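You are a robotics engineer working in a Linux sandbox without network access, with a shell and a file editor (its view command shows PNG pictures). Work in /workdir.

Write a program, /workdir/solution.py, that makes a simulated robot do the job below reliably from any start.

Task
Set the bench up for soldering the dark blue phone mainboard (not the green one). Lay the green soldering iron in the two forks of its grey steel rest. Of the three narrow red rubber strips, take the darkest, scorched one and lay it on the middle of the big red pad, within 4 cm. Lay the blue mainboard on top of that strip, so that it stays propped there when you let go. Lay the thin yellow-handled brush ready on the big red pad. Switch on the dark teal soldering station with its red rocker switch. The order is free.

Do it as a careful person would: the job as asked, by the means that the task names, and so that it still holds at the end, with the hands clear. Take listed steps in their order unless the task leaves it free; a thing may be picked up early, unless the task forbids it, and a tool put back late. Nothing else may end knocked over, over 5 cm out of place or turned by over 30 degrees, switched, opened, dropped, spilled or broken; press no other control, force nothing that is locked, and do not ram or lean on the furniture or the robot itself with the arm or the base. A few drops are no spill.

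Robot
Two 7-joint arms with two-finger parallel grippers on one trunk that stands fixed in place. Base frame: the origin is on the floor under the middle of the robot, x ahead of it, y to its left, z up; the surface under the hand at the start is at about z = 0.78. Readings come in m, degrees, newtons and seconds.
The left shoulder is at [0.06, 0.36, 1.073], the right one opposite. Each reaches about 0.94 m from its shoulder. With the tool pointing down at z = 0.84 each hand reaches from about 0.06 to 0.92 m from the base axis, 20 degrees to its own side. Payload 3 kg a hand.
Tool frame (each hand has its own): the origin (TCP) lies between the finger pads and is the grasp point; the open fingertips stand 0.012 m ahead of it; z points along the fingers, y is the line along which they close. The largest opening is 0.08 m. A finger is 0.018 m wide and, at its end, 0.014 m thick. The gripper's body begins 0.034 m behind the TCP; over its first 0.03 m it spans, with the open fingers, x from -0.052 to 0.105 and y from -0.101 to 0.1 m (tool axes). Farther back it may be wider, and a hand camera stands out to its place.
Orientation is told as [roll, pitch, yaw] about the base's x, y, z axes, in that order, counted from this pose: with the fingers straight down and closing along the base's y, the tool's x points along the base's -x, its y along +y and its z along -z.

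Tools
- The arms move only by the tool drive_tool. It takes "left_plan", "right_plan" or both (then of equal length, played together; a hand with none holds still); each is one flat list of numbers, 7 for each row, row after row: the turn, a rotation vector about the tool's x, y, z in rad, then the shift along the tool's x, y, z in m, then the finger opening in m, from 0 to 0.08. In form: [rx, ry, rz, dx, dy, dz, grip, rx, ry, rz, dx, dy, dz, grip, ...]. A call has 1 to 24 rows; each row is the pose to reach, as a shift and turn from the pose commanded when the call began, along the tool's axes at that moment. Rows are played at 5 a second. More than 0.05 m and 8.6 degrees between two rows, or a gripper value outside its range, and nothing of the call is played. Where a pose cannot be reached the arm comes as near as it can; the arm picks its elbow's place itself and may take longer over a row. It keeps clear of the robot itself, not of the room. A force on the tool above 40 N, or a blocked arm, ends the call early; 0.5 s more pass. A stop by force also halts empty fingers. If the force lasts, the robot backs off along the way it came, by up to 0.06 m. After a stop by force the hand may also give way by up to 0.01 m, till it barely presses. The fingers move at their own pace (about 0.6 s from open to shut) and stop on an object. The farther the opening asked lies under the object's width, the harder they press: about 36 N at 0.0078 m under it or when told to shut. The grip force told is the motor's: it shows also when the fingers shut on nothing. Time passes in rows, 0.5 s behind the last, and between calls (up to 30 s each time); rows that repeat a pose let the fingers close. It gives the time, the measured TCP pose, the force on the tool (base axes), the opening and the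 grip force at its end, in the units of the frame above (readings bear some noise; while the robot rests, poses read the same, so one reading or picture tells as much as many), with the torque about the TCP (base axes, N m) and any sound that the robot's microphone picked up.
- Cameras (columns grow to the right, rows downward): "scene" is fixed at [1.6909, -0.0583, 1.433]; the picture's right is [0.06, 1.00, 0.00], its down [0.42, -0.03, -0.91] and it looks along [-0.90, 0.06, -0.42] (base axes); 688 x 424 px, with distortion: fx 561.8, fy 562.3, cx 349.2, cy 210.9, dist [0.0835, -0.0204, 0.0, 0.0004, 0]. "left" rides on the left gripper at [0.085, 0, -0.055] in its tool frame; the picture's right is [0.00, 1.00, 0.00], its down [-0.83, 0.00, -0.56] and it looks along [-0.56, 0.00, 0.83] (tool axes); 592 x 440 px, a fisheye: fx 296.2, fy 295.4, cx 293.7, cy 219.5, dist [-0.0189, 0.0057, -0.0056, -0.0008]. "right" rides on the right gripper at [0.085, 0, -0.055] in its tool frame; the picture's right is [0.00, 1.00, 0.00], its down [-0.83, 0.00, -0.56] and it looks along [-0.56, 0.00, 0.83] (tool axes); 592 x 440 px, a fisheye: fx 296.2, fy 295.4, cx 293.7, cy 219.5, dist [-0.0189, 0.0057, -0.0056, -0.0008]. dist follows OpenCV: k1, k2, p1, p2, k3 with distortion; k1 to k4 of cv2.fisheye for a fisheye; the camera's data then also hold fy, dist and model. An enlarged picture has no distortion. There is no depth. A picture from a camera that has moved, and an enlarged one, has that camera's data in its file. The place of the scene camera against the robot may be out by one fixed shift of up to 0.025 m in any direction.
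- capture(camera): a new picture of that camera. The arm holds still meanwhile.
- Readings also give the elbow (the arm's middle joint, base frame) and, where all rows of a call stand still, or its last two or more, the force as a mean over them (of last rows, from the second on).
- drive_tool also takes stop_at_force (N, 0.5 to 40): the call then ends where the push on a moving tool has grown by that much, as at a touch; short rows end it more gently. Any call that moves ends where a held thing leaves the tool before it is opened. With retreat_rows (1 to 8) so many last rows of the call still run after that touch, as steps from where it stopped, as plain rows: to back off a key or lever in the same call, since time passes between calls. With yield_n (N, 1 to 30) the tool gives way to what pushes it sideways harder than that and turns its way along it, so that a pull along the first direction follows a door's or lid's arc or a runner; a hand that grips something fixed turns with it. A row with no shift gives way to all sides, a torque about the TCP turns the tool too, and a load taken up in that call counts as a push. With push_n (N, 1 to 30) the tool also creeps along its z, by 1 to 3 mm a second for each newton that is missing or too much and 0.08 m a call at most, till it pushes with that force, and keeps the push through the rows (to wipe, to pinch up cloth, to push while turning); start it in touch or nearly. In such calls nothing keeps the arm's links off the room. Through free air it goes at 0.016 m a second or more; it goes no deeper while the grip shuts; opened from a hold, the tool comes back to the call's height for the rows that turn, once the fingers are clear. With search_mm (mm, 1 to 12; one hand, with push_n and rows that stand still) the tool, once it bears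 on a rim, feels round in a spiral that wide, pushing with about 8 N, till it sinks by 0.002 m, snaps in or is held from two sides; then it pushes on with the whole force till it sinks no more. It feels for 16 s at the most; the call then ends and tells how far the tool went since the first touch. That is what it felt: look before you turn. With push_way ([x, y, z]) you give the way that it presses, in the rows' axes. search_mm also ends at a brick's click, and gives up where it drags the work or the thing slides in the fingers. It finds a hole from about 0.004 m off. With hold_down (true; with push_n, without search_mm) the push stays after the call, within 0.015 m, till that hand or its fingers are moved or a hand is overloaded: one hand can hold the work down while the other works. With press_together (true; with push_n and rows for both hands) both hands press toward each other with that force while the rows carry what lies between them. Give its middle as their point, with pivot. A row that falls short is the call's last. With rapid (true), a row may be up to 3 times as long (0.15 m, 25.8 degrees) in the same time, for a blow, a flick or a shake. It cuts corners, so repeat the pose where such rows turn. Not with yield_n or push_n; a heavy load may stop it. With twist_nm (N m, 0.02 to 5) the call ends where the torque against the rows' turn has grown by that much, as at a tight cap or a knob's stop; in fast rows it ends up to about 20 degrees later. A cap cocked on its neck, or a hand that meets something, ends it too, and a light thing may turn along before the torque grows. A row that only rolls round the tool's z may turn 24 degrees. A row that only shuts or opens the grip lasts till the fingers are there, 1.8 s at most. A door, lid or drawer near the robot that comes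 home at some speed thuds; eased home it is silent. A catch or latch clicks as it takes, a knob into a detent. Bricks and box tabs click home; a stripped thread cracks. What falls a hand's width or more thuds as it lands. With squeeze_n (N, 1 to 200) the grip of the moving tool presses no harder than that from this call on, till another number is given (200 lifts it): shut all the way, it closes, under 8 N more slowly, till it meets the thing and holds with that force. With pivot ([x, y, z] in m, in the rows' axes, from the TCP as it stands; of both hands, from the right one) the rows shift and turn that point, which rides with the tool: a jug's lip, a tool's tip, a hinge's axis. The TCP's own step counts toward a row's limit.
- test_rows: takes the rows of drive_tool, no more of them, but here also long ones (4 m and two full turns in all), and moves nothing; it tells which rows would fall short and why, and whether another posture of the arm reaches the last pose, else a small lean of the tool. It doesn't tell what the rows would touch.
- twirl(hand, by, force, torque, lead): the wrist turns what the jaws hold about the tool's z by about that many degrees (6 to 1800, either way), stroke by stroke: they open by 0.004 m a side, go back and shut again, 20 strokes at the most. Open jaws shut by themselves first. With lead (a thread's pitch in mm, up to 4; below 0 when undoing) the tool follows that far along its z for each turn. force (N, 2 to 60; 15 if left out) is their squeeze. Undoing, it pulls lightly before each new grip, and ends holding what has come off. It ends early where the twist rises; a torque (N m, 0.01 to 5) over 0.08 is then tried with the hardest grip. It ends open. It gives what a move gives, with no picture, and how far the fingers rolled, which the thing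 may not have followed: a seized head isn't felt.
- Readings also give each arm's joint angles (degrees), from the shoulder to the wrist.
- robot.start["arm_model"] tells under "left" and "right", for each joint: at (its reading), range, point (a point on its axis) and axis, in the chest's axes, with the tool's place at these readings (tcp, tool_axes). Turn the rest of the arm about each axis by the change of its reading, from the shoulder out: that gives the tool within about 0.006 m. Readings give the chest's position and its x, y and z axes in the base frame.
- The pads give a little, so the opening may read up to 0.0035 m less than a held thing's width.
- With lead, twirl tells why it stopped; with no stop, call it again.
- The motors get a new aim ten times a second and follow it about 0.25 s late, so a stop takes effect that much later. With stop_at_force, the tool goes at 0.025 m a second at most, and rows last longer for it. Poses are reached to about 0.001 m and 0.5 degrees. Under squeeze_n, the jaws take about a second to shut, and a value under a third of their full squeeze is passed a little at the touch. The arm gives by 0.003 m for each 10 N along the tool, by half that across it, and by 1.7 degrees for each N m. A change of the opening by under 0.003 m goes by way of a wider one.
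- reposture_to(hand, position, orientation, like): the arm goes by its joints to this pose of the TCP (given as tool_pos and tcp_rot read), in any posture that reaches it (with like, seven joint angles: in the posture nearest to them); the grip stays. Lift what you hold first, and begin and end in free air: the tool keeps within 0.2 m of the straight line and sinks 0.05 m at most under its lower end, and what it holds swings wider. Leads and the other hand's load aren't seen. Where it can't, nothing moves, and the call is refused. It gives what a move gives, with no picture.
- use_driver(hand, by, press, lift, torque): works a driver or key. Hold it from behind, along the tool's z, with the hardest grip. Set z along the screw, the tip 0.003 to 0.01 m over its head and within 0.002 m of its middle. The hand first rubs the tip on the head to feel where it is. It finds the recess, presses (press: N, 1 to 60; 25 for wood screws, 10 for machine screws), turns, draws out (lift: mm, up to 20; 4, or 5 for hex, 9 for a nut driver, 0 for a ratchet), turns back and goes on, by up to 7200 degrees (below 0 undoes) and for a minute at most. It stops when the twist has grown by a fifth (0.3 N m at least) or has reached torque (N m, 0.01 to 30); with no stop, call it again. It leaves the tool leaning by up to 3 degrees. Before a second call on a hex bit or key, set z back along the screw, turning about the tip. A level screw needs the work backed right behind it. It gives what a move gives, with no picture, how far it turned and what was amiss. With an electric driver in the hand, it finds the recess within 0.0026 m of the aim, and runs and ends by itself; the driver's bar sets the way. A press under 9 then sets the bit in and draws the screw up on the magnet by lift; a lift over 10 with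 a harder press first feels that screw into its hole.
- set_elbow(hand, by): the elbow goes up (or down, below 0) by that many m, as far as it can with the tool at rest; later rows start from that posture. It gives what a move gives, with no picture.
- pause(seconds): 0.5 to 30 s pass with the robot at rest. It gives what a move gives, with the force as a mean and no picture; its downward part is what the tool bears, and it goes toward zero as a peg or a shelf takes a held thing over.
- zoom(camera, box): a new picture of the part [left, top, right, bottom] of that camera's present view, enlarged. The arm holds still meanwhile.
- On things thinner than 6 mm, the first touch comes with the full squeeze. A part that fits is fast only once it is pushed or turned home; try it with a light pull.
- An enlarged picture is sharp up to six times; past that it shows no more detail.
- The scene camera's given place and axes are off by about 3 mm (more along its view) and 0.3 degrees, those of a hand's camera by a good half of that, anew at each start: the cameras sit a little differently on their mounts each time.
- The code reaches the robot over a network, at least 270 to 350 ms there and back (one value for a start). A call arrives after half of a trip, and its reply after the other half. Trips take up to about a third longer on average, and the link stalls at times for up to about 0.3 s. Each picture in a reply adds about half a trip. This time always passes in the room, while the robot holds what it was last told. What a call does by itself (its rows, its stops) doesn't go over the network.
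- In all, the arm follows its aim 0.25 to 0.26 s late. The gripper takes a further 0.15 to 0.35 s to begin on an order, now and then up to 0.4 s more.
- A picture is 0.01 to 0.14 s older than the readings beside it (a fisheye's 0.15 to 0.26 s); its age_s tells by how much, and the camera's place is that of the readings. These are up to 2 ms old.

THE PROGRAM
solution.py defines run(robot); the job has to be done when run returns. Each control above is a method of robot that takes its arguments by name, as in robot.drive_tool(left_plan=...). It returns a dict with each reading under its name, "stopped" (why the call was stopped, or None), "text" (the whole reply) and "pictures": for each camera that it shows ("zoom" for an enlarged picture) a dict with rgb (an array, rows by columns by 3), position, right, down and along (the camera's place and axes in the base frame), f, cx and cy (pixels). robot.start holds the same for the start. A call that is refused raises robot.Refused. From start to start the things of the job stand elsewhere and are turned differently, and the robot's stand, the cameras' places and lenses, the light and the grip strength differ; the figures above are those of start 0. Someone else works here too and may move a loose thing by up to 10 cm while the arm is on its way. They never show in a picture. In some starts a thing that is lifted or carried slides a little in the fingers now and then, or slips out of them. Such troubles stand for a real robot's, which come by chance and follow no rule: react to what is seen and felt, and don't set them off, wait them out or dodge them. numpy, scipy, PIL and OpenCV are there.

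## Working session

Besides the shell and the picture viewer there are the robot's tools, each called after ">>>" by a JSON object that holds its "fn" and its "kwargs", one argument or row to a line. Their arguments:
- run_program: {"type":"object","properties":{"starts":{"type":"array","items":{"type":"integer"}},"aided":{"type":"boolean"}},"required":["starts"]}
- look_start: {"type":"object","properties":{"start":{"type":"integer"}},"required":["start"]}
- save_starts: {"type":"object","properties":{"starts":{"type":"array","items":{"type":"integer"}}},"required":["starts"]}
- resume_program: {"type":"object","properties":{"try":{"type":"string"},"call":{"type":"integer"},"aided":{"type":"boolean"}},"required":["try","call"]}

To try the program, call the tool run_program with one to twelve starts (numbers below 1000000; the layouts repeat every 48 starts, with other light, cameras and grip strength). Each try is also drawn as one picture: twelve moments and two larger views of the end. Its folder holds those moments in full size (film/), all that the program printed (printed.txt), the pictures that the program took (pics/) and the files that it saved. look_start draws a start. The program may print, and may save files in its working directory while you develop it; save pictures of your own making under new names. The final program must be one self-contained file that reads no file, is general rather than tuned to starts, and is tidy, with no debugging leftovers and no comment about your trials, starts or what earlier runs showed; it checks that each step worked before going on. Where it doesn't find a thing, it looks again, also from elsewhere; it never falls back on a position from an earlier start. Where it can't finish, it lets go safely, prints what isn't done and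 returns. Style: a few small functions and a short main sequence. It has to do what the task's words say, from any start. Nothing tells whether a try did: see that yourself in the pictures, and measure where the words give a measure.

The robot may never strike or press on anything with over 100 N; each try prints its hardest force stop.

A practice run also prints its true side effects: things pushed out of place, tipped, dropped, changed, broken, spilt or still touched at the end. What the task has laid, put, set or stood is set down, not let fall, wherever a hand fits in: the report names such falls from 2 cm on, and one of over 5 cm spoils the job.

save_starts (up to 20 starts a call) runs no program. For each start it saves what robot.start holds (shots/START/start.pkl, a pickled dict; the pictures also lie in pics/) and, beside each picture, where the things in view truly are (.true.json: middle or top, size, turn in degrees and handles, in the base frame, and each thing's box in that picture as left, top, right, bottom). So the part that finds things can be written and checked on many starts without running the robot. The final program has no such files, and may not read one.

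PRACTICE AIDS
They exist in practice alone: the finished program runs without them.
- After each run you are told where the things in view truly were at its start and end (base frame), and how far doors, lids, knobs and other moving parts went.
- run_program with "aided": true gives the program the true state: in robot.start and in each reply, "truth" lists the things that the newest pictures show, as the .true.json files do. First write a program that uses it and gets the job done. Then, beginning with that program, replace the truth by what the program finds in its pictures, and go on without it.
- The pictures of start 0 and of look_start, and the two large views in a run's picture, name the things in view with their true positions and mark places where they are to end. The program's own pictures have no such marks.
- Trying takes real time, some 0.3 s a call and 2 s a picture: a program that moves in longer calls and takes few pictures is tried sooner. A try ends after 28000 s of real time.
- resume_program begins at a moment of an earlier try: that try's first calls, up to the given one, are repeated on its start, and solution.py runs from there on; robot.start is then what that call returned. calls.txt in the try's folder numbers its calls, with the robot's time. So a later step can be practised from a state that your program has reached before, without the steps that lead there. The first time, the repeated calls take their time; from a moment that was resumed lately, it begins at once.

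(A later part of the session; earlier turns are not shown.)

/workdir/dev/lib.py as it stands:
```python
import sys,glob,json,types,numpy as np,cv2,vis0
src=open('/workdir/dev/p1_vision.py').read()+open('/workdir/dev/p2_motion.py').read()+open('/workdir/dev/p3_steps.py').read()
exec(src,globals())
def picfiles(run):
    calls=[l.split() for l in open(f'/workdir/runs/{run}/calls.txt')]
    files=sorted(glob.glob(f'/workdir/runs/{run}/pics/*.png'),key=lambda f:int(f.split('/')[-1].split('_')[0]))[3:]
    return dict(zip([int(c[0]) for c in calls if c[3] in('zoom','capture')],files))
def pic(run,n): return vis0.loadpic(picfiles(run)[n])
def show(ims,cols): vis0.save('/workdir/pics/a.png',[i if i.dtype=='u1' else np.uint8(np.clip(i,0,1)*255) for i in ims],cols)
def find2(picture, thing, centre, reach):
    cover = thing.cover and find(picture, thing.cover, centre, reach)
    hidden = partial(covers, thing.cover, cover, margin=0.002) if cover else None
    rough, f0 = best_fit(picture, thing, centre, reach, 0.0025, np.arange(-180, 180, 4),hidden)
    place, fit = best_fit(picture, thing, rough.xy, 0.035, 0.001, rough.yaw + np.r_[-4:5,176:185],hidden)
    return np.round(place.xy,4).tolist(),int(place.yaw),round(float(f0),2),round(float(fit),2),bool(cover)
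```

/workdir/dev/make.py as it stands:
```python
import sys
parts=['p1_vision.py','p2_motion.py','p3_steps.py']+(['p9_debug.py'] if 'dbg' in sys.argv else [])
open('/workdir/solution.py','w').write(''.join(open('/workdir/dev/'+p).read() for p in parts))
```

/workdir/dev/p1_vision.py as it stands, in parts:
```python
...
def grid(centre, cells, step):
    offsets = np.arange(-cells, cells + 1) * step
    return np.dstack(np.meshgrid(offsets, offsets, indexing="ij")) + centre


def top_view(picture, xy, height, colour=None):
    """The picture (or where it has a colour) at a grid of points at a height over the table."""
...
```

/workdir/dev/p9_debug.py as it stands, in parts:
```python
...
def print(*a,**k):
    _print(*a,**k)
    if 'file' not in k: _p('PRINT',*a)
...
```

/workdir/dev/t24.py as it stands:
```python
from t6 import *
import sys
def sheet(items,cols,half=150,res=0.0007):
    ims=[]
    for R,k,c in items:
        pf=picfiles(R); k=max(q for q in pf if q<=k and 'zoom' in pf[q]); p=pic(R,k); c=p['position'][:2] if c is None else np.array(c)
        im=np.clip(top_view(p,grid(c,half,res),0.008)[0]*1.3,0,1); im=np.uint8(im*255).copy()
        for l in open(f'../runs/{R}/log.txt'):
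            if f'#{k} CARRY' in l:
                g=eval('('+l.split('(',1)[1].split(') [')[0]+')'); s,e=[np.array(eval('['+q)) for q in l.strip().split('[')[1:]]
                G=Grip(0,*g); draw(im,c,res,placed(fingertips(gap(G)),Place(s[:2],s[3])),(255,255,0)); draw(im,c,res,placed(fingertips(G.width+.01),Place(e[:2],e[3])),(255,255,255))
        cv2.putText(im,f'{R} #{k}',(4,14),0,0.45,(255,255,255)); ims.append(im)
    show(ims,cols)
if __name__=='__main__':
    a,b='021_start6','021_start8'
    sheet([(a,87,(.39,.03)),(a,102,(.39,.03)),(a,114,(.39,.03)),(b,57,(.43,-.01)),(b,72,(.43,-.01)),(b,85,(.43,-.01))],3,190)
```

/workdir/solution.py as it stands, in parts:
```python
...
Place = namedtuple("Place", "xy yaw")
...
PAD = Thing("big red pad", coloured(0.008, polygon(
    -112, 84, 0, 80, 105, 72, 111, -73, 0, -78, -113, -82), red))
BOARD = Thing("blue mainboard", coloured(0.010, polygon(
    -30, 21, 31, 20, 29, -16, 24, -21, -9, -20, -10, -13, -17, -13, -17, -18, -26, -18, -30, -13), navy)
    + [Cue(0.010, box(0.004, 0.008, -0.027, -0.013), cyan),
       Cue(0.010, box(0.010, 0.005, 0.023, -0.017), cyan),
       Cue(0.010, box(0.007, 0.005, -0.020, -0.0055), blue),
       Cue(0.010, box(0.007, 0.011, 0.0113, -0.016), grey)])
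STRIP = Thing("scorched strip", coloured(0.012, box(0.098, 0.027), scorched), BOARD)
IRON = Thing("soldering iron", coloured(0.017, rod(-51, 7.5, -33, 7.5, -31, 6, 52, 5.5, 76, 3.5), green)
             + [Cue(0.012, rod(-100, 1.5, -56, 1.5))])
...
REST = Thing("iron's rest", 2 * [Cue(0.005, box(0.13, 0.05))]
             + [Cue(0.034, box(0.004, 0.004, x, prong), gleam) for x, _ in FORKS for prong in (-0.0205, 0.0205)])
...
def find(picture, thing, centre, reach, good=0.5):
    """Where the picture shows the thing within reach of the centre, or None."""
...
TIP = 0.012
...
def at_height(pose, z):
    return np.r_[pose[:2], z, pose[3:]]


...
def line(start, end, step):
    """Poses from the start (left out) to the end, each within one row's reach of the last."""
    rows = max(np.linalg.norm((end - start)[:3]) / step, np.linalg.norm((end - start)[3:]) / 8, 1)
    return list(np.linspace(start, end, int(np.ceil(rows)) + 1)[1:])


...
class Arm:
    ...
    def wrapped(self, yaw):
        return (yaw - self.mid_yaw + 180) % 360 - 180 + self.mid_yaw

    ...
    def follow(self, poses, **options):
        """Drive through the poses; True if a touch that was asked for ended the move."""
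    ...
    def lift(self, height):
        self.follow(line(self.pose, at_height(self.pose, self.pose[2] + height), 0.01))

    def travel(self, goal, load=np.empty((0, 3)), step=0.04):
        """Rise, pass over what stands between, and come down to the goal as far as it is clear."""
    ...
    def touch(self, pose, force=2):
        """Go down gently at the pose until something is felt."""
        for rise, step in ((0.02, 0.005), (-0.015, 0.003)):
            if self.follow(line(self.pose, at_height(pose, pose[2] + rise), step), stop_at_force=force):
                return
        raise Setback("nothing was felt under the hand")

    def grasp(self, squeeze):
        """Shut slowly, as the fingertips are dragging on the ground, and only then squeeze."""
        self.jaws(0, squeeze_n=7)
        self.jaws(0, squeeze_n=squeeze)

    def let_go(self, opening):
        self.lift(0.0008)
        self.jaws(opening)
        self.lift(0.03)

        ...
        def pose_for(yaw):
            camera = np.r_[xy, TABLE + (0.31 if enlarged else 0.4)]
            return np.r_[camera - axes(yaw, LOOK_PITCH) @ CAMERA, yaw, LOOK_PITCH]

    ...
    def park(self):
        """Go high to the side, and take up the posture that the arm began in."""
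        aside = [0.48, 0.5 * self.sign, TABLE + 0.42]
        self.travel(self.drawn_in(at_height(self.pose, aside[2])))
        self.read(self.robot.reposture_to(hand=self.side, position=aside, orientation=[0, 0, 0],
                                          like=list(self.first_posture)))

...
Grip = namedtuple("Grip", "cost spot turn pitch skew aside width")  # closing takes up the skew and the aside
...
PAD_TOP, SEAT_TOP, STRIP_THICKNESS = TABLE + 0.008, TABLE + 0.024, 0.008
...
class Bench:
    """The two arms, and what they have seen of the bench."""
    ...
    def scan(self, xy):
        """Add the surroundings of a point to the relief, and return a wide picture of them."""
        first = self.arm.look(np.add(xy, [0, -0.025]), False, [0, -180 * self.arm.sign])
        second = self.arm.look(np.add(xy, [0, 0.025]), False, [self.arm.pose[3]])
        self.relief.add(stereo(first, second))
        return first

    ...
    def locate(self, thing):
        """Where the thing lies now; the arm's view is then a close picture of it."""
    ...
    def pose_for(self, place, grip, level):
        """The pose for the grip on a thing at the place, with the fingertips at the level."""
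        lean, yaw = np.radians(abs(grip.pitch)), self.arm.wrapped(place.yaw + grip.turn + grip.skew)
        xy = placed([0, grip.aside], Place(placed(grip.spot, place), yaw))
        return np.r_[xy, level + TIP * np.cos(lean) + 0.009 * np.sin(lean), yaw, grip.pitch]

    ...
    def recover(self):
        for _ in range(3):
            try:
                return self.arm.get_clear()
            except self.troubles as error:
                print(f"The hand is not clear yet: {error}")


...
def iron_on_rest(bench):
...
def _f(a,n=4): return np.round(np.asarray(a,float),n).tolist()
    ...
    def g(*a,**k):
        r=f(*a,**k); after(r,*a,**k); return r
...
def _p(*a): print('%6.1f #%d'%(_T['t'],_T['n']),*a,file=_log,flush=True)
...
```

View /workdir/pics/a.png

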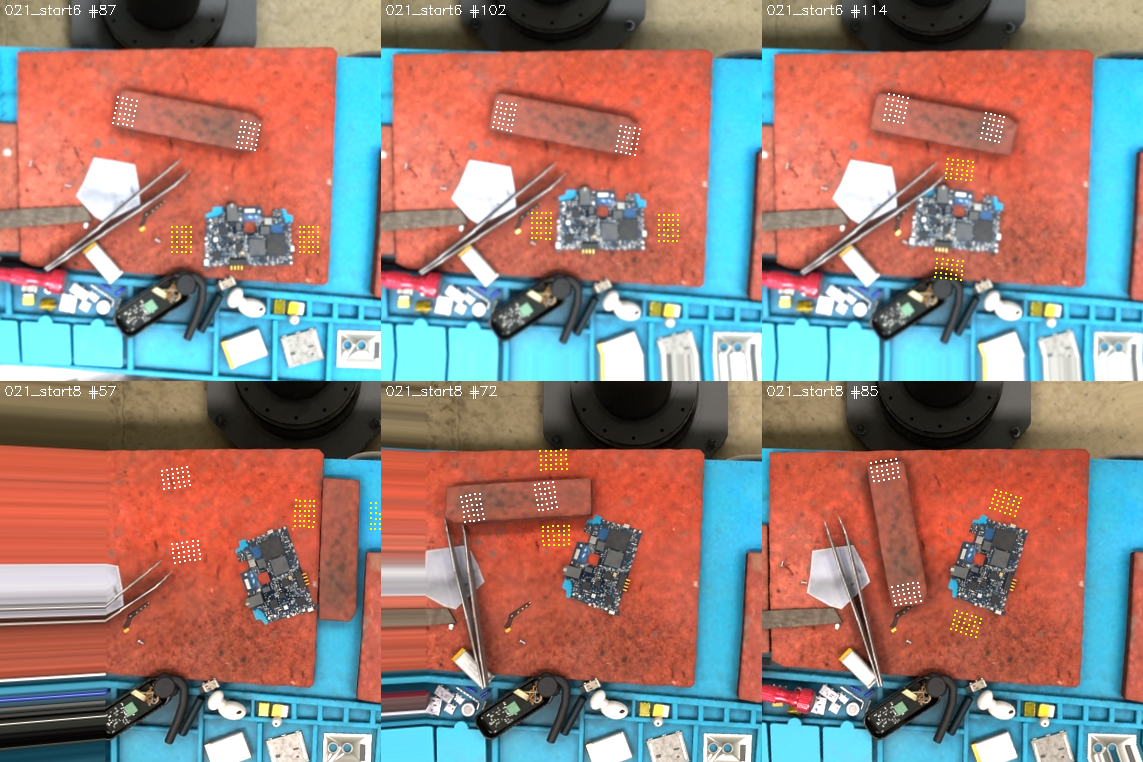

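```bash
cd /workdir && sed -n '/#57 CARRY/,/#72 CARRY/p' runs/021_start8/log.txt | cut -c1-150 | head -12; sed -n 60,68p runs/021_start8/calls.txt | cut -c1-200; echo; grep -h -e "CARRY.*strip" -A7 runs/021_start*/log.txt | grep -e CARRY -e "touch.*0.80[1-9]" | cut -c1-120; grep "CARRY.*mainb" runs/021_start*/log.txt | grep -v start6 | cut -c1-110; cd dev; python - <<'E'
from t24 import *
a='021_start4'
sheet([(a,117,None),(a,133,None),('021_start12',110,None)],3,190,0.0006)
E
grep "CARRY.*brush" -A7 ../runs/021_start12/log.txt | cut -c1-150; ls ../runs/021_start4/film
```

```text
 139.8 #57 CARRY left scorched strip 2.32 ((-0.024, 0.0), 0, 0, 0, 0.0, 0.027) [0.39, 0.096, 0.8, -2.0, 0.0] [0.39, -0.017, 0.804, -82.0, 0.0]
 150.6 #59   at left [0.39, 0.1, 0.83, -1.9, 0.1] [27.0, 9.0, 11.0, 152.0, -5.0, 19.0, 41.0]
 154.3 #61 touch [0.3894, 0.0948, 0.8002, -2.3, 0.2] off [-0.1, -0.8, 0.2]
 156.3 #62 jaws 0 0.0256
 157.7 #63 jaws 0 0.025
 161.8 #64   at left [0.39, -0.02, 0.83, -81.5, 0.1] [22.0, 20.0, 24.0, 136.0, -19.0, 26.0, -19.0]
 164.7 #66 !! [0.391, -0.0172, 0.8118] [-0.2, 0.2, -82.5] 0.0001 stopped in row 6 (left hand): the held thing left the tool; the commanded pose is now
 164.7 #66 PRINT strip_on_pad: stopped in row 6 (left hand): the held thing left the tool; the commanded pose is now the measured one
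 167.9 #68   at left [0.39, -0.02, 0.84, -82.5, 0.2] [20.0, 18.0, 26.0, 136.0, -17.0, 28.0, -22.0]
 171.1 #69   at left [0.42, -0.09, 1.01, -89.8, 19.9] [27.0, 21.0, 32.0, 101.0, -22.0, 80.0, -23.0]
 171.1 #70   fit big red pad zoom [0.4225, -0.0305] -91 0.79  err [0.5, -0.5] truth [[0.422, -0.03, 0.785], -92.0, 0]
 171.1 #70   fit blue mainboard zoom [0.4235, 0.0128] -18 0.72  err [1.5, 0.8] truth [[0.422, 0.012, 0.79], -17.0, 0]
60 151.8 s drive_tool
61 154.3 s drive_tool
62 156.3 s drive_tool
63 157.7 s drive_tool
64 161.8 s drive_tool
65 162.8 s drive_tool
66 164.7 s drive_tool
67 165.9 s set_elbow
68 167.9 s drive_tool

 142.3 #57 CARRY left scorched strip 1.81 ((-0.02, 0.0), 0, 0, 0, 0.0, 0.027) [0.393, 0.145, 0.8, -2.0, 0.0] [0.394, 0.0
 167.5 #66 touch [0.3945, 0.0405, 0.8053, -92.1, 0.1] off [0.7, -1.0, 1.3]
 174.6 #74 CARRY left scorched strip 1.71 ((-0.016, 0.0), 180, 0, 0, 0.0, 0.027) [0.394, 0.145, 0.8, -182.0, 0.0] [0.389
 197.9 #83 touch [0.3897, 0.0089, 0.8056, -101.9, -0.1] off [0.8, -0.4, 1.6]
 145.3 #57 CARRY left scorched strip 1.68 ((0.02, 0.0), 180, 0, 0, 0.0, 0.027) [0.341, 0.145, 0.8, -1.0, 0.0] [0.343, 0.
 173.4 #66 touch [0.3437, 0.0372, 0.8055, -91.9, 0.0] off [1.0, -0.3, 1.5]
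 220.3 #91 CARRY right scorched strip 1.44 ((-0.02, 0.0), 0, 0, 0, 0.0, 0.027) [0.342, 0.245, 0.8, -2.0, 0.0] [0.342, 0.
 242.8 #99 touch [0.3423, 0.1411, 0.8058, 18.1, -0.2] off [0.3, -0.1, 1.8]
 191.7 #77 CARRY left scorched strip 1.97 ((0.02, 0.0), 0, 0, 0, 0.0, 0.027) [0.343, 0.146, 0.8, -181.0, 0.0] [0.339, 0.
 217.5 #86 touch [0.3386, 0.0098, 0.8055, -101.8, 0.0] off [-0.1, -0.1, 1.5]
 180.9 #74 CARRY left scorched strip 1.58 ((-0.02, 0.0), 180, 0, 0, 0.0, 0.027) [0.341, 0.144, 0.8, -182.0, 0.0] [0.34, 
 202.7 #82 touch [0.3407, 0.0091, 0.8053, -100.9, 0.1] off [0.8, -0.3, 1.3]
 172.1 #67 CARRY right scorched strip 3.72 ((0.02, 0.0), 0, 0, 0, 0.0, 0.027) [0.343, 0.196, 0.8, 179.0, 0.0] [0.34, 0.0
 197.9 #75 touch [0.3399, 0.0793, 0.8057, 98.0, 0.1] off [0.0, 0.5, 1.7]
 139.8 #57 CARRY left scorched strip 2.32 ((-0.024, 0.0), 0, 0, 0, 0.0, 0.027) [0.39, 0.096, 0.8, -2.0, 0.0] [0.39, -0.0
 176.3 #72 CARRY left scorched strip 5.98 ((0.02, 0.0), 180, 0, 0, 0.0, 0.027) [0.378, -0.022, 0.8, -88.0, 0.0] [0.381, 
runs/021_start12/log.txt: 182.4 #73 CARRY left blue mainboard 2.33 ((0.01, 0.0), 180, 0, 0, 0.0, 0.044) [0.452
runs/021_start14/log.txt: 113.4 #48 CARRY left blue mainboard 3.44 ((0.01, 0.0), 180, 0, 0, 0.0, 0.044) [0.398
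runs/021_start14/log.txt: 205.1 #88 CARRY left blue mainboard 1.78 ((0.0, 0.0), 90, 0, 0, 0.0, 0.063) [0.469, 
runs/021_start2/log.txt: 196.4 #75 CARRY left blue mainboard 2.56 ((0.01, 0.0), 180, 0, 0, 0.0, 0.044) [0.417,
runs/021_start3/log.txt: 170.8 #71 CARRY right blue mainboard 2.11 ((0.01, 0.0), 0, 0, 0, 0.0, 0.044) [0.395, 
runs/021_start3/log.txt: 256.1 #106 CARRY right blue mainboard 1.65 ((0.01, 0.0), 0, 0, 0, 0.0, 0.044) [0.324,
runs/021_start4/log.txt: 116.6 #48 CARRY left blue mainboard 2.27 ((0.0, 0.009), 270, 0, 0, 0.0, 0.063) [0.377
runs/021_start4/log.txt: 224.9 #91 CARRY left blue mainboard 1.65 ((0.0, 0.0), 90, 0, 0, 0.0, 0.063) [0.414, 0
runs/021_start7/log.txt: 206.1 #80 CARRY right blue mainboard 2.75 ((0.01, 0.0), 0, 0, 0, 0.0, 0.044) [0.375, 
runs/021_start8/log.txt: 206.5 #85 CARRY left blue mainboard 3.35 ((0.0, 0.0), 270, 0, 0, 0.0, 0.063) [0.424, 
 250.0 #101 CARRY left yellow brush 4.37 ((0.024, 0.0), 0, 12, 0, 0.0, 0.007) [0.696, 0.276, 0.794, -88.0, 12.0] [0.446, 0.102, 0.802, 9.0, 12.0]
 266.6 #103   at left [0.7, 0.28, 0.82, -88.1, 11.8] [17.0, 37.0, -8.0, 104.0, -10.0, 42.0, -70.0]
 270.7 #105 touch [0.6957, 0.2763, 0.7938, -88.1, 12.3] off [-0.1, 0.8, 0.2]
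 274.1 #106 jaws 0 0.0064
 275.5 #107 jaws 0 0.0056
 281.9 #109   at left [0.45, 0.1, 0.85, 9.0, 11.9] [39.0, 13.0, -7.0, 138.0, 14.0, 40.0, 29.0]
 286.6 #111 touch [0.4446, 0.1012, 0.802, 9.0, 11.9] off [-1.5, -1.0, 0.4]
 289.1 #113 jaws 0.0156 0.0155
00_0s.png
01_20s.png
02_55s.png
03_83s.png
04_102s.png
05_124s.png
06_162s.png
07_200s.png
08_240s.png
09_283s.png
10_341s.png
11_381s.png
```

View /workdir/runs/021_start4/film.png

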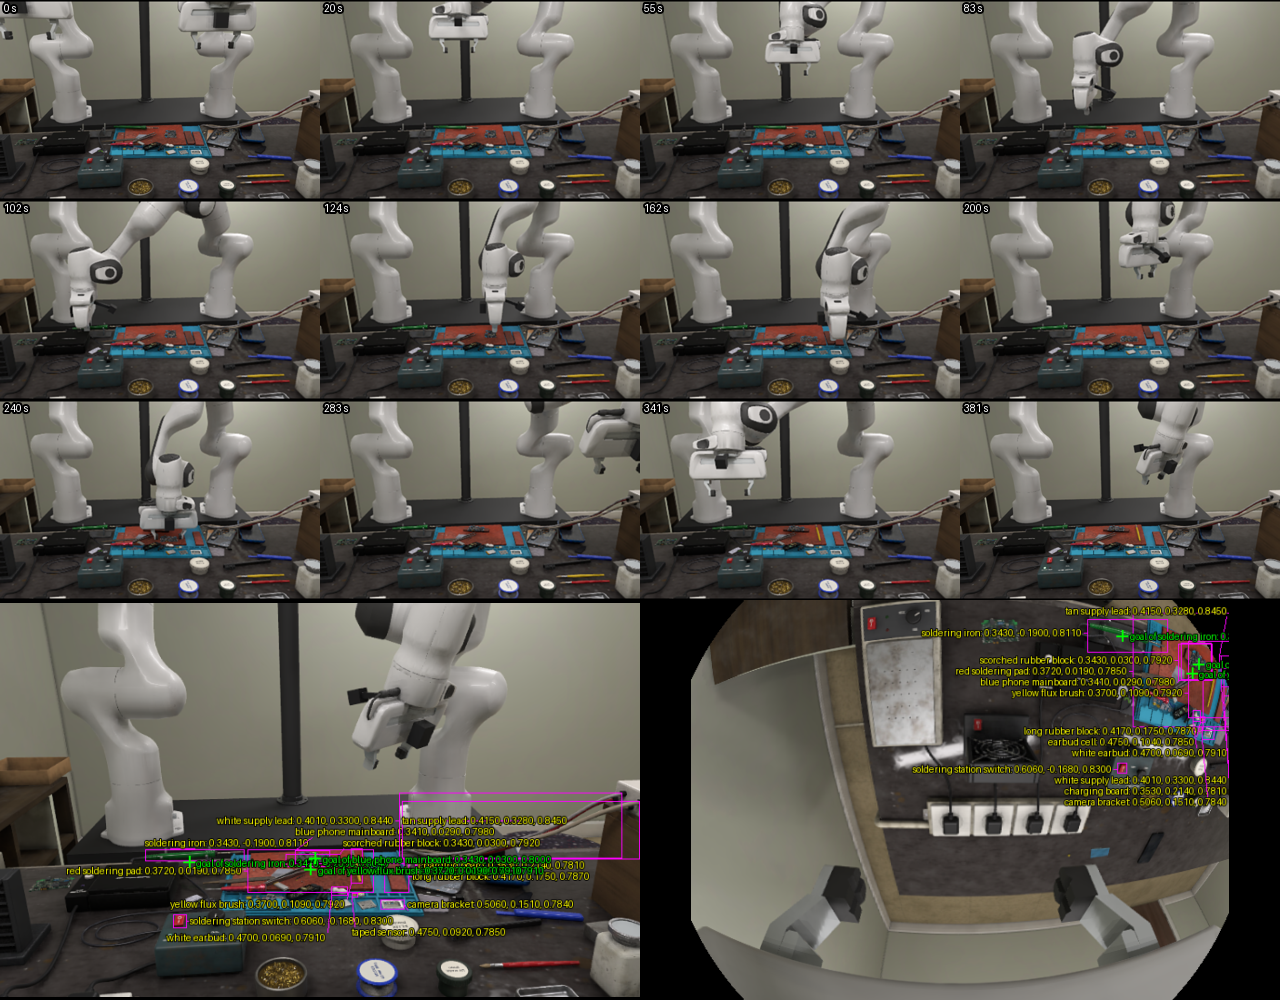

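```bash
cd /workdir && python - <<'E'
import cv2,numpy as np
ims=[cv2.imread(f'runs/021_start4/film/{n}') for n in('09_283s.png','10_341s.png')]; print(ims[0].shape)
h,w=ims[0].shape[:2]
cv2.imwrite('pics/b.png',np.hstack([cv2.resize(i[int(h*.6):,int(w*.55):],None,fx=2,fy=2) for i in ims]))
E
```

```text
(400, 640, 3)
```

View /workdir/pics/b.png

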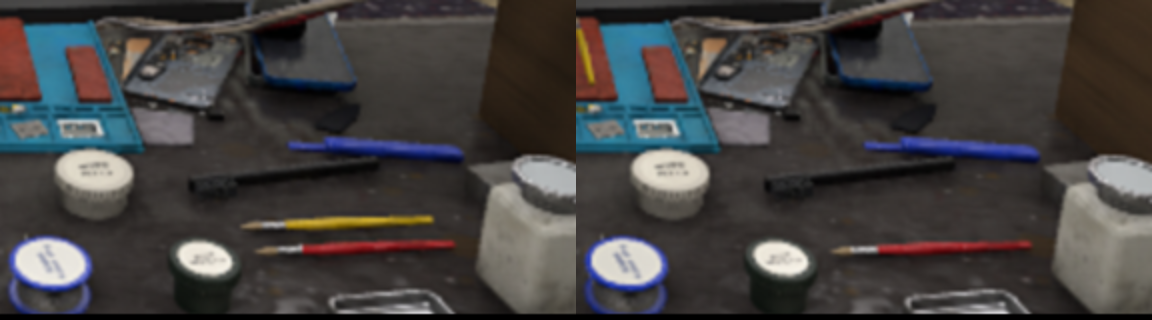

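View /workdir/pics/a.png

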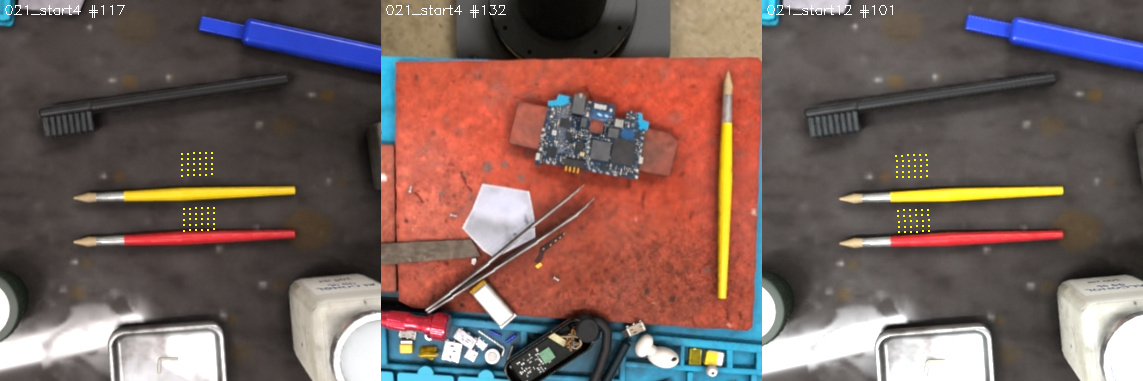

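```bash
cd /workdir && python - <<'E'
import cv2,numpy as np
ims=[cv2.imread(f'runs/021_start4/film/{n}') for n in('00_0s.png','09_283s.png','10_341s.png','11_381s.png')]
c=[cv2.resize(i[320:400,440:640],None,fx=3,fy=3,interpolation=cv2.INTER_CUBIC) for i in ims]
cv2.imwrite('pics/b.png',np.vstack([np.hstack(c[:2]),np.hstack(c[2:])]))
for i in ims:
    r=i[350:385,465:590].astype(float); m=(r[...,2]-r[...,1]>35)&(r[...,1]<90); ys,xs=np.nonzero(m); w=(r[...,2]-r[...,1])[m]; print(m.sum(),np.average(xs,weights=w).round(2),np.average(ys,weights=w).round(2))
E
ls runs/021_start4; python - <<'E'
import pickle
T=pickle.load(open('/workdir/runs/021_start4/truths.pkl','rb')); print(T[117]['yellow flux brush'])
import json,glob
d=json.load(open(sorted(glob.glob('/workdir/shots/4/pics/*scene*.true.json'))[0])); print([ (t['name'],t.get('centre'),t.get('size')) for t in (d if isinstance(d,list) else d.get('things',[])) if 'brush' in t['name']])
E
```

```text
377 72.56 12.85
405 72.98 12.86
403 72.52 13.18
374 72.98 13.16
calls.txt
film
film.png
log.txt
pics
printed.txt
relief.npy
solution.py
truths.pkl
{'name': 'yellow flux brush', 'centre': [0.645, 0.3, 0.784], 'size': [0.136, 0.008, 0.008], 'yaw': -88.0, 'tilt': 1, 'foot_top_z': [0.779, 0.789]}
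[('yellow flux brush', [0.645, 0.3, 0.784], [0.136, 0.008, 0.008])]
```

View /workdir/pics/b.png

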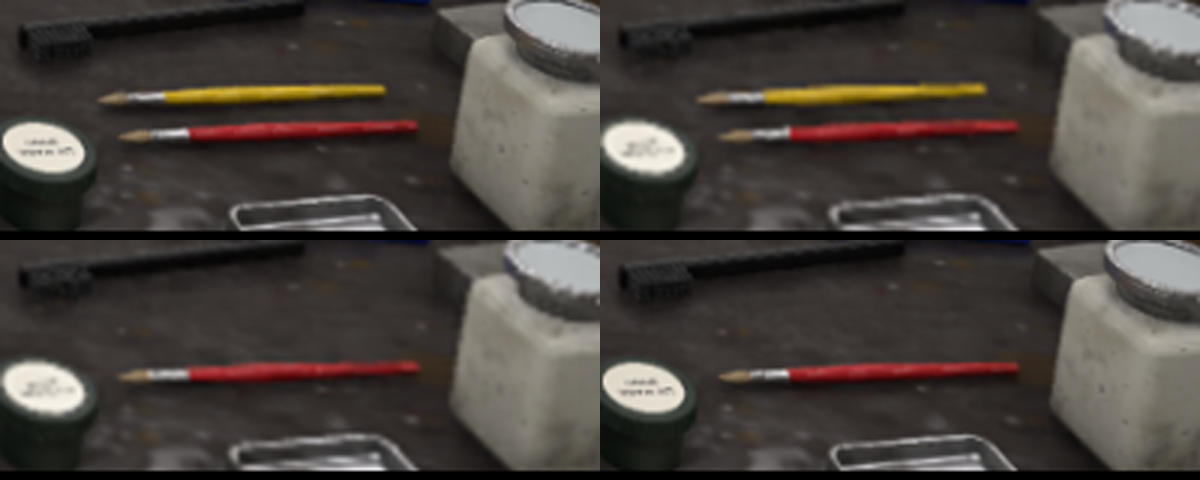

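```bash
cd /workdir
python dev/make.py dbg && cat >> solution.py <<'E'

def _test(robot):
    bench = Bench(robot); arm = bench.arm
    bench.spare.park(); pic = bench.scan((0.40, 0.0))
    for t in (PAD, STRIP, BOARD, IRON, REST): bench.hints[t.name] = find(pic, t, (0.40, 0.0), 0.28).xy
    iron_on_rest(bench)
    home = Place(bench.pad.xy + [-0.03, 0.035], 0)
    G = [((7, 0), 180, 44)] + [((x, 0), 180, 44) for x in (-24, -20, -16, -12, -8, -4, 0, 14, 18, 22)] + [((0, y), 90, 63) for y in (-12, -8, -4, 12, 15)]
    for spot, turn, w in G:
        try:
            board = bench.locate(BOARD)
            best = min((Grip(0, np.array(spot) / 1000, t, 0, 0, 0, w / 1000) for t in (turn, turn + 180)), key=lambda g: abs(arm.wrapped(board.yaw + g.turn) + 110))
            start = bench.pose_for(board, best, PAD_TOP); goal = bench.pose_for(home, best, PAD_TOP)
            arm.opening = w / 1000 + 0.008
            arm.travel(at_height(start, start[2] + 0.02)); arm.touch(start); dz = arm.pose[2] - start[2]
            arm.grasp(15); w0 = arm.width
            arm.lift(0.03); up = at_height(goal, goal[2] + 0.03)
            arm.follow(line(arm.pose, up + [0.03, 0, 0, 20, 0], 0.02) + line(up + [0.03, 0, 0, 20, 0], up, 0.02)); w1 = arm.width
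            arm.touch(goal); dz2 = arm.pose[2] - goal[2]
            bench.hints[BOARD.name] = home.xy
            arm.let_go(arm.width + 0.01)
            after = bench.locate(BOARD)
            _p('RESULT', spot, turn, 'dz %.1f w %.1f %.1f down %.1f' % (dz * 1e3, w0 * 1e3, w1 * 1e3, dz2 * 1e3), 'off', _f((after.xy - home.xy) * 1e3, 1), (after.yaw + 180) % 360 - 180)
        except bench.troubles as e:
            _p('RESULT', spot, turn, 'FAIL', str(e)[:70], arm.width); bench.recover()
    for force in (3, 8):
        board = bench.locate(BOARD)
        top = np.r_[board.xy, PAD_TOP + TIP + 0.003, -90, 0]; arm.opening = 0
        arm.travel(at_height(top, top[2] + 0.025)); arm.touch(top, 2); z = arm.pose[2]
        arm.follow([arm.pose] * 3 + line(arm.pose, arm.pose + [0, 0.02, 0, 0, 0], 0.003), push_n=force); arm.lift(0.03)
        after = bench.locate(BOARD)
        _p('RESULT drag', force, z, _f((after.xy - board.xy) * 1e3, 1), after.yaw - board.yaw)
_run = _test
E
```

```text
(no output)
```

>>> {"fn": "run_program", "kwargs": {
  "starts": [0,48],
  "aided": true
}}

```text
start 0: the program ran to its end; ended at 592 s after 269 calls; force stops 0; side effects: none; picture: runs/022_start0/film.png
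truly, at the start (base frame, m): soldering iron middle [0.321, -0.047, 0.795], turned -101.0 degrees; iron rest top [0.347, -0.205, 0.804], turned -90.0 degrees; scorched rubber block middle [0.409, 0.145, 0.787], turned 0.0 degrees; red soldering pad middle [0.372, 0.02, 0.785], turned -92.0 degrees; blue phone mainboard middle [0.351, 0.098, 0.79], turned 22.0 degrees; yellow flux brush middle [0.859, 0.248, 0.784], turned 112.0 degrees; soldering station switch middle [0.606, -0.168, 0.83], turned to -12.0 degrees (shut -12.0, open 12.0); flux jar lid middle [0.6, 0.14, 0.801], turned -90.0 degrees; fan rotor middle [0.585, -0.43, 0.847], turned to -0.0 degrees (shut 0.0, open 360.0); flux jar middle [0.6, 0.14, 0.791], turned -90.0 degrees; board brush middle [0.591, 0.289, 0.786], turned -82.0 degrees; tan supply lead middle [0.415, 0.328, 0.845]; broken display piece middle [0.498, 0.225, 0.781], turned 0.0 degrees; camera bracket middle [0.506, 0.151, 0.784], turned -92.0 degrees; solder mask jar lid middle [0.71, 0.185, 0.805], turned -90.0 degrees; black jack adapter middle [0.492, 0.264, 0.783], turned -98.0 degrees
truly, at the end (base frame, m): soldering iron middle [0.343, -0.189, 0.811], turned -91.0 degrees; iron rest top [0.347, -0.205, 0.804], turned -90.0 degrees; scorched rubber block middle [0.409, 0.145, 0.787], turned 0.0 degrees; red soldering pad middle [0.373, 0.021, 0.785], turned -92.0 degrees; blue phone mainboard middle [0.347, 0.083, 0.79], turned 3.0 degrees; yellow flux brush middle [0.859, 0.248, 0.784], turned 112.0 degrees; soldering station switch middle [0.606, -0.168, 0.83], turned to -12.0 degrees (shut -12.0, open 12.0); tin heat shield middle [0.392, -0.027, 0.788], turned -90.0 degrees; tweezers arm middle [0.409, -0.029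, 0.793], turned to -0.0 degrees (shut 0.0, open 5.0); key flex strip middle [0.409, 0.004, 0.788], turned -42.0 degrees; curved tweezers middle [0.411, -0.02, 0.792], turned -63.0 degrees; tiny screw middle [0.389, -0.054, 0.789], turned -101.0 degrees; tiny screw middle [0.427, 0.008, 0.789], turned -122.0 degrees; tiny screw middle [0.373, -0.08, 0.789], turned -11.0 degrees; silicone work mat middle [0.415, 0.034, 0.784], turned -92.0 degrees; small lithium cell middle [0.441, -0.03, 0.79], turned -140.0 degrees
truly, parts that move: soldering station switch turns from -12 (shut) to 12 (open) degrees: -12 at the start, -12 to -12 on the way, -12 at the end; fan rotor turns from 0 (shut) to 360 (open) degrees: -0 at the start, -0 to -0 on the way, -0 at the end; tweezers arm turns from 0 (shut) to 5 (open) degrees: -0 at the start, -0 to -0 on the way, -0 at the end; left mat lid turns from 0 (shut) to 130 (open) degrees: -0 at the start, -0 to -0 on the way, -0 at the end; temperature dial turns from 0 (shut) to 240 (open) degrees: 120 at the start, 120 to 120 on the way, 120 at the end; curing box lid turns from 0 (shut) to 100 (open) degrees: -0 at the start, -0 to -0 on the way, -0 at the end; curing box button slides from 0 (shut) to 2 (open) mm: -0 at the start, -0 to -0 on the way, -0 at the end

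start 48: the program ran to its end; ended at 566 s after 270 calls; force stops 1, the hardest at 40 N; side effects: warranty tag was pushed out of place; picture: runs/022_start48/film.png
truly, at the start (base frame, m): soldering iron middle [0.321, -0.047, 0.795], turned -101.0 degrees; iron rest top [0.347, -0.205, 0.804], turned -90.0 degrees; scorched rubber block middle [0.409, 0.145, 0.787], turned 0.0 degrees; red soldering pad middle [0.372, 0.02, 0.785], turned -92.0 degrees; blue phone mainboard middle [0.351, 0.098, 0.79], turned 22.0 degrees; yellow flux brush middle [0.859, 0.248, 0.784], turned 112.0 degrees; soldering station switch middle [0.606, -0.168, 0.83], turned to -12.0 degrees (shut -12.0, open 12.0); charger switch middle [0.54, 0.525, 0.987], turned to -12.0 degrees (shut -12.0, open 12.0); temperature dial middle [0.614, -0.117, 0.839], turned to 120.0 degrees (shut 0.0, open 240.0); soldering station cord middle [0.674, -0.231, 0.799]; curing box cord middle [0.607, -0.339, 0.792]; fume fan middle [0.57, -0.43, 0.842], turned -90.0 degrees; soldering station plug middle [0.757, -0.245, 0.81], turned -90.0 degrees; soldering station middle [0.62, -0.135, 0.804], turned -90.0 degrees; curing box plug middle [0.757, -0.335, 0.81], turned -90.0 degrees; curing box lid middle [0.434, -0.271, 0.815], turned to -0.0 degrees (shut 0.0, open 100.0)
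truly, at the end (base frame, m): soldering iron middle [0.342, -0.191, 0.811], turned -91.0 degrees; iron rest top [0.347, -0.205, 0.804], turned -90.0 degrees; scorched rubber block middle [0.409, 0.145, 0.787], turned 0.0 degrees; red soldering pad middle [0.372, 0.021, 0.785], turned -92.0 degrees; blue phone mainboard middle [0.343, 0.077, 0.79], turned 0.0 degrees; yellow flux brush middle [0.859, 0.248, 0.784], turned 112.0 degrees; soldering station switch middle [0.606, -0.168, 0.83], turned to -12.0 degrees (shut -12.0, open 12.0); tin heat shield middle [0.392, -0.027, 0.788], turned -91.0 degrees; tweezers arm middle [0.412, -0.027, 0.793], turned to -0.0 degrees (shut 0.0, open 5.0); key flex strip middle [0.409, 0.004, 0.788], turned -42.0 degrees; curved tweezers middle [0.414, -0.018, 0.792], turned -55.0 degrees; tiny screw middle [0.388, -0.054, 0.789], turned -101.0 degrees; tiny screw middle [0.427, 0.008, 0.789], turned -121.0 degrees; tiny screw middle [0.372, -0.08, 0.789], turned -11.0 degrees; glue crumb middle [0.416, -0.041, 0.789], turned -90.0 degrees; small lithium cell middle [0.441, -0.03, 0.79], turned -140.0 degrees
truly, parts that move: soldering station switch turns from -12 (shut) to 12 (open) degrees: -12 at the start, -12 to -12 on the way, -12 at the end; charger switch turns from -12 (shut) to 12 (open) degrees: -12 at the start, -12 to -12 on the way, -12 at the end; temperature dial turns from 0 (shut) to 240 (open) degrees: 120 at the start, 120 to 120 on the way, 120 at the end; curing box lid turns from 0 (shut) to 100 (open) degrees: -0 at the start, -0 to -0 on the way, -0 at the end; heating plate dial turns from 0 (shut) to 240 (open) degrees: 0 at the start, 0 to 0 on the way, 0 at the end; tweezers arm turns from 0 (shut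) to 5 (open) degrees: -0 at the start, -0 to -0 on the way, -0 at the end; left mat lid turns from 0 (shut) to 130 (open) degrees: -0 at the start, -0 to -0 on the way, -0 at the end; curing box button slides from 0 (shut) to 2 (open) mm: -0 at the start, -0 to -0 on the way, -0 at the end
```

```bash
cd /workdir; grep -h RESULT runs/022_start*/log.txt | cut -c1-140
```

```text
 108.0 #45 RESULT (7, 0) 180 dz 0.3 w 42.1 41.6 down 0.9 off [-2.5, 4.0] 0
 139.1 #59 RESULT (-24, 0) 180 dz 0.1 w 38.4 38.4 down 0.1 off [1.5, 1.5] 2
 170.7 #73 RESULT (-20, 0) 180 dz 0.2 w 38.4 38.4 down 0.1 off [0.0, 1.5] 0
 200.6 #87 RESULT (-16, 0) 180 dz 0.1 w 40.5 40.5 down 0.1 off [-1.0, 2.5] 0
 230.0 #101 RESULT (-12, 0) 180 dz 0.4 w 40.2 40.2 down 0.3 off [-1.0, 2.5] 0
 259.5 #115 RESULT (-8, 0) 180 dz 0.3 w 40.4 40.4 down 0.6 off [-2.5, 1.5] -1
 289.7 #129 RESULT (-4, 0) 180 dz 0.5 w 40.5 40.5 down 0.1 off [0.0, 4.0] 0
 320.7 #143 RESULT (0, 0) 180 dz 0.1 w 42.1 42.2 down 0.2 off [-1.5, 0.0] 5
 350.7 #157 RESULT (14, 0) 180 dz 0.3 w 41.9 41.6 down 1.0 off [0.0, 3.5] -1
 381.7 #171 RESULT (18, 0) 180 dz 0.5 w 42.1 41.5 down 1.6 off [0.0, 1.5] -1
 410.3 #185 RESULT (22, 0) 180 dz 2.7 w 4.2 0.0 down 3.8 off [-1.5, -2.5] -4
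 440.9 #200 RESULT (0, -12) 90 dz 2.4 w 23.9 0.0 down 4.3 off [-9.0, -1.0] -5
 456.9 #207 RESULT (0, -8) 90 FAIL stopped in row 5 (left hand): the held thing left the tool; the comman 0.0354
 482.2 #219 RESULT (0, -4) 90 FAIL stopped in row 3 (left hand): the held thing left the tool; the comman 0.049
 521.9 #241 RESULT (0, 12) 90 dz 0.4 w 61.9 61.9 down 0.3 off [0.0, 2.5] -1
 551.2 #255 RESULT (0, 15) 90 dz 0.2 w 61.5 61.5 down 0.1 off [0.0, 0.0] 3
 569.4 #262 RESULT drag 3 0.8025 [1.0, 15.0] 2
 590.7 #269 RESULT drag 8 0.8023 [1.0, 15.0] 0
 109.5 #45 RESULT (7, 0) 180 dz 0.4 w 42.2 41.4 down 1.2 off [0.0, 0.0] 0
 136.8 #59 RESULT (-24, 0) 180 dz 0.3 w 38.2 38.2 down 0.2 off [0.0, -2.0] 0
 165.6 #73 RESULT (-20, 0) 180 dz 0.3 w 38.3 38.3 down 0.2 off [1.0, -2.5] 0
 194.5 #87 RESULT (-16, 0) 180 dz 0.6 w 40.4 40.4 down 0.3 off [0.5, -1.0] 3
 222.1 #101 RESULT (-12, 0) 180 dz 0.3 w 40.1 40.1 down 0.4 off [1.0, -1.0] 0
 249.3 #115 RESULT (-8, 0) 180 dz 0.0 w 40.6 40.6 down 0.2 off [0.0, -1.0] 0
 276.9 #129 RESULT (-4, 0) 180 dz 0.4 w 40.5 40.5 down 0.1 off [0.0, 0.0] -1
 305.0 #143 RESULT (0, 0) 180 dz 0.2 w 42.2 41.3 down 1.2 off [-1.0, -1.0] 0
 332.9 #157 RESULT (14, 0) 180 dz 0.2 w 42.0 42.0 down 0.3 off [1.0, 0.0] -1
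 360.4 #171 RESULT (18, 0) 180 dz 0.5 w 41.9 41.9 down 0.2 off [0.0, 0.0] -1
 388.6 #185 RESULT (22, 0) 180 dz 0.3 w 42.2 42.2 down 0.3 off [2.5, 1.5] -4
 422.1 #200 RESULT (0, -12) 90 dz 1.8 w 6.1 6.3 down 2.2 off [-11.5, 1.5] -1
 449.3 #214 RESULT (0, -8) 90 dz 0.6 w 60.1 60.1 down 0.2 off [1.0, -2.5] 3
 476.9 #228 RESULT (0, -4) 90 dz 0.3 w 60.0 60.0 down 0.3 off [0.0, -1.0] 3
 504.1 #242 RESULT (0, 12) 90 dz 0.2 w 61.5 61.5 down 0.1 off [-1.0, 0.0] -1
 531.9 #256 RESULT (0, 15) 90 dz 0.0 w 61.8 61.8 down 0.2 off [0.0, -1.0] 0
 549.2 #263 RESULT drag 3 0.8023 [1.5, 13.5] -1
 565.8 #270 RESULT drag 8 0.8024 [1.0, 12.5] 0
```

```bash
cd /workdir
grep -v -e "  fit" -e "  at " runs/022_start48/log.txt | cut -c1-200 | sed -n 1,12p; grep '!!' runs/022_start48/log.txt | cut -c1-250; python - <<'E'
import json,glob
seen={}
for f in sorted(glob.glob('/workdir/shots/*/pics/*.true.json')):
    d=json.load(open(f))
    for t in (d if isinstance(d,list) else d.get('things',[])):
        if 'warrant' in t['name'] or 'tag' in t['name']: seen.setdefault(t['name'],[]).append((f.split('/')[3],{k:v for k,v in t.items() if k not in('name','box')}))
for k,v in seen.items(): print(k,len(v),v[0])
E
```

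```text
   4.5 #2 PARKED right [0.48, -0.5, 1.2, 0.1, 0.2] [-6.0, -21.0, -10.0, 122.0, -4.0, 80.0, -15.0]
  40.9 #13 camera error left [-0.00019411 -0.00072444]
  49.2 #17 CARRY left soldering iron 0.35 ((0.0, 0.0), 0, 0, 0, 0.0, 0.012) [0.318, -0.061, 0.8, -101.0, 0.0] [0.346, -0.206, 0.816, -91.0, 0.0]
  61.4 #21 touch [0.3176, -0.0616, 0.8002, -101.0, 0.3] off [0.1, -0.6, 0.2]
  64.1 #22 jaws 0 0.0112
  65.5 #23 jaws 0 0.011
  72.8 #26 touch [0.3462, -0.2057, 0.8164, -90.8, 0.1] off [0.2, 0.3, 0.4]
  75.3 #28 jaws 0.021 0.0207
  90.4 #34 touch [0.3576, 0.1001, 0.8004, -159.1, -0.1] off [0.1, 0.1, 0.4]
  91.8 #35 jaws 0 0.0426
  93.3 #36 jaws 0 0.0422
 101.6 #40 touch [0.3483, 0.0511, 0.8012, -180.2, 0.1] off [0.3, 0.1, 1.2]
 369.1 #174 !! [0.3627, 0.0503, 0.8003] [0.0, 0.0, 178.9] 0.0522 stopped in row 9 (left hand): the force on the tool passed its limit at 40 N (the readings are from after the stop); the commanded pose is now the measured one None [] [34.9, 15.7, 9.0,
paper warranty label 6 ('12', {'centre': [0.513, -0.18, 0.783], 'corners': [[0.531, -0.194, 0.781], [0.514, -0.158, 0.784], [0.496, -0.167, 0.784], [0.513, -0.202, 0.78]], 'top_z': 0.785, 'own_corners': [[0.496, -0.167, 0.784], [0.513, -0.202, 0.78], [0.531, -0.194, 0.781], [0.514, -0.158, 0.784]], 'lies_open': 1.0})
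```

```bash
cd /workdir/dev && python - <<'E'
from t6 import *
ims=[]
for R in('022_start48','022_start0'):
    pf=picfiles(R); ks=[k for k in pf if k<30]; print([(k,pf[k].split('/')[-1]) for k in ks])
    p=pic(R,ks[0]); ims.append(np.clip(top_view(p,grid(np.array([0.42,-0.2]),200,0.001),0.003)[0]*1.5,0,1))
    for n in (sorted(glob.glob(f'../runs/{R}/film/*.png'))[0],sorted(glob.glob(f'../runs/{R}/film/*.png'))[-1]):
        i=cv2.imread(n)[...,::-1]; ims.append(cv2.resize(np.uint8(np.clip(i[225:385,60:260]*1.6,0,255)),(501,401),interpolation=cv2.INTER_CUBIC))
show(ims,3)
E
```

```text
[(4, '005_left.png'), (6, '007_left.png'), (8, '010_zoom.png'), (10, '012_zoom.png'), (13, '016_zoom.png'), (15, '019_zoom.png'), (17, '021_zoom.png')]
[(4, '005_left.png'), (6, '007_left.png'), (8, '010_zoom.png'), (10, '012_zoom.png'), (13, '016_zoom.png'), (15, '019_zoom.png'), (17, '021_zoom.png')]
```

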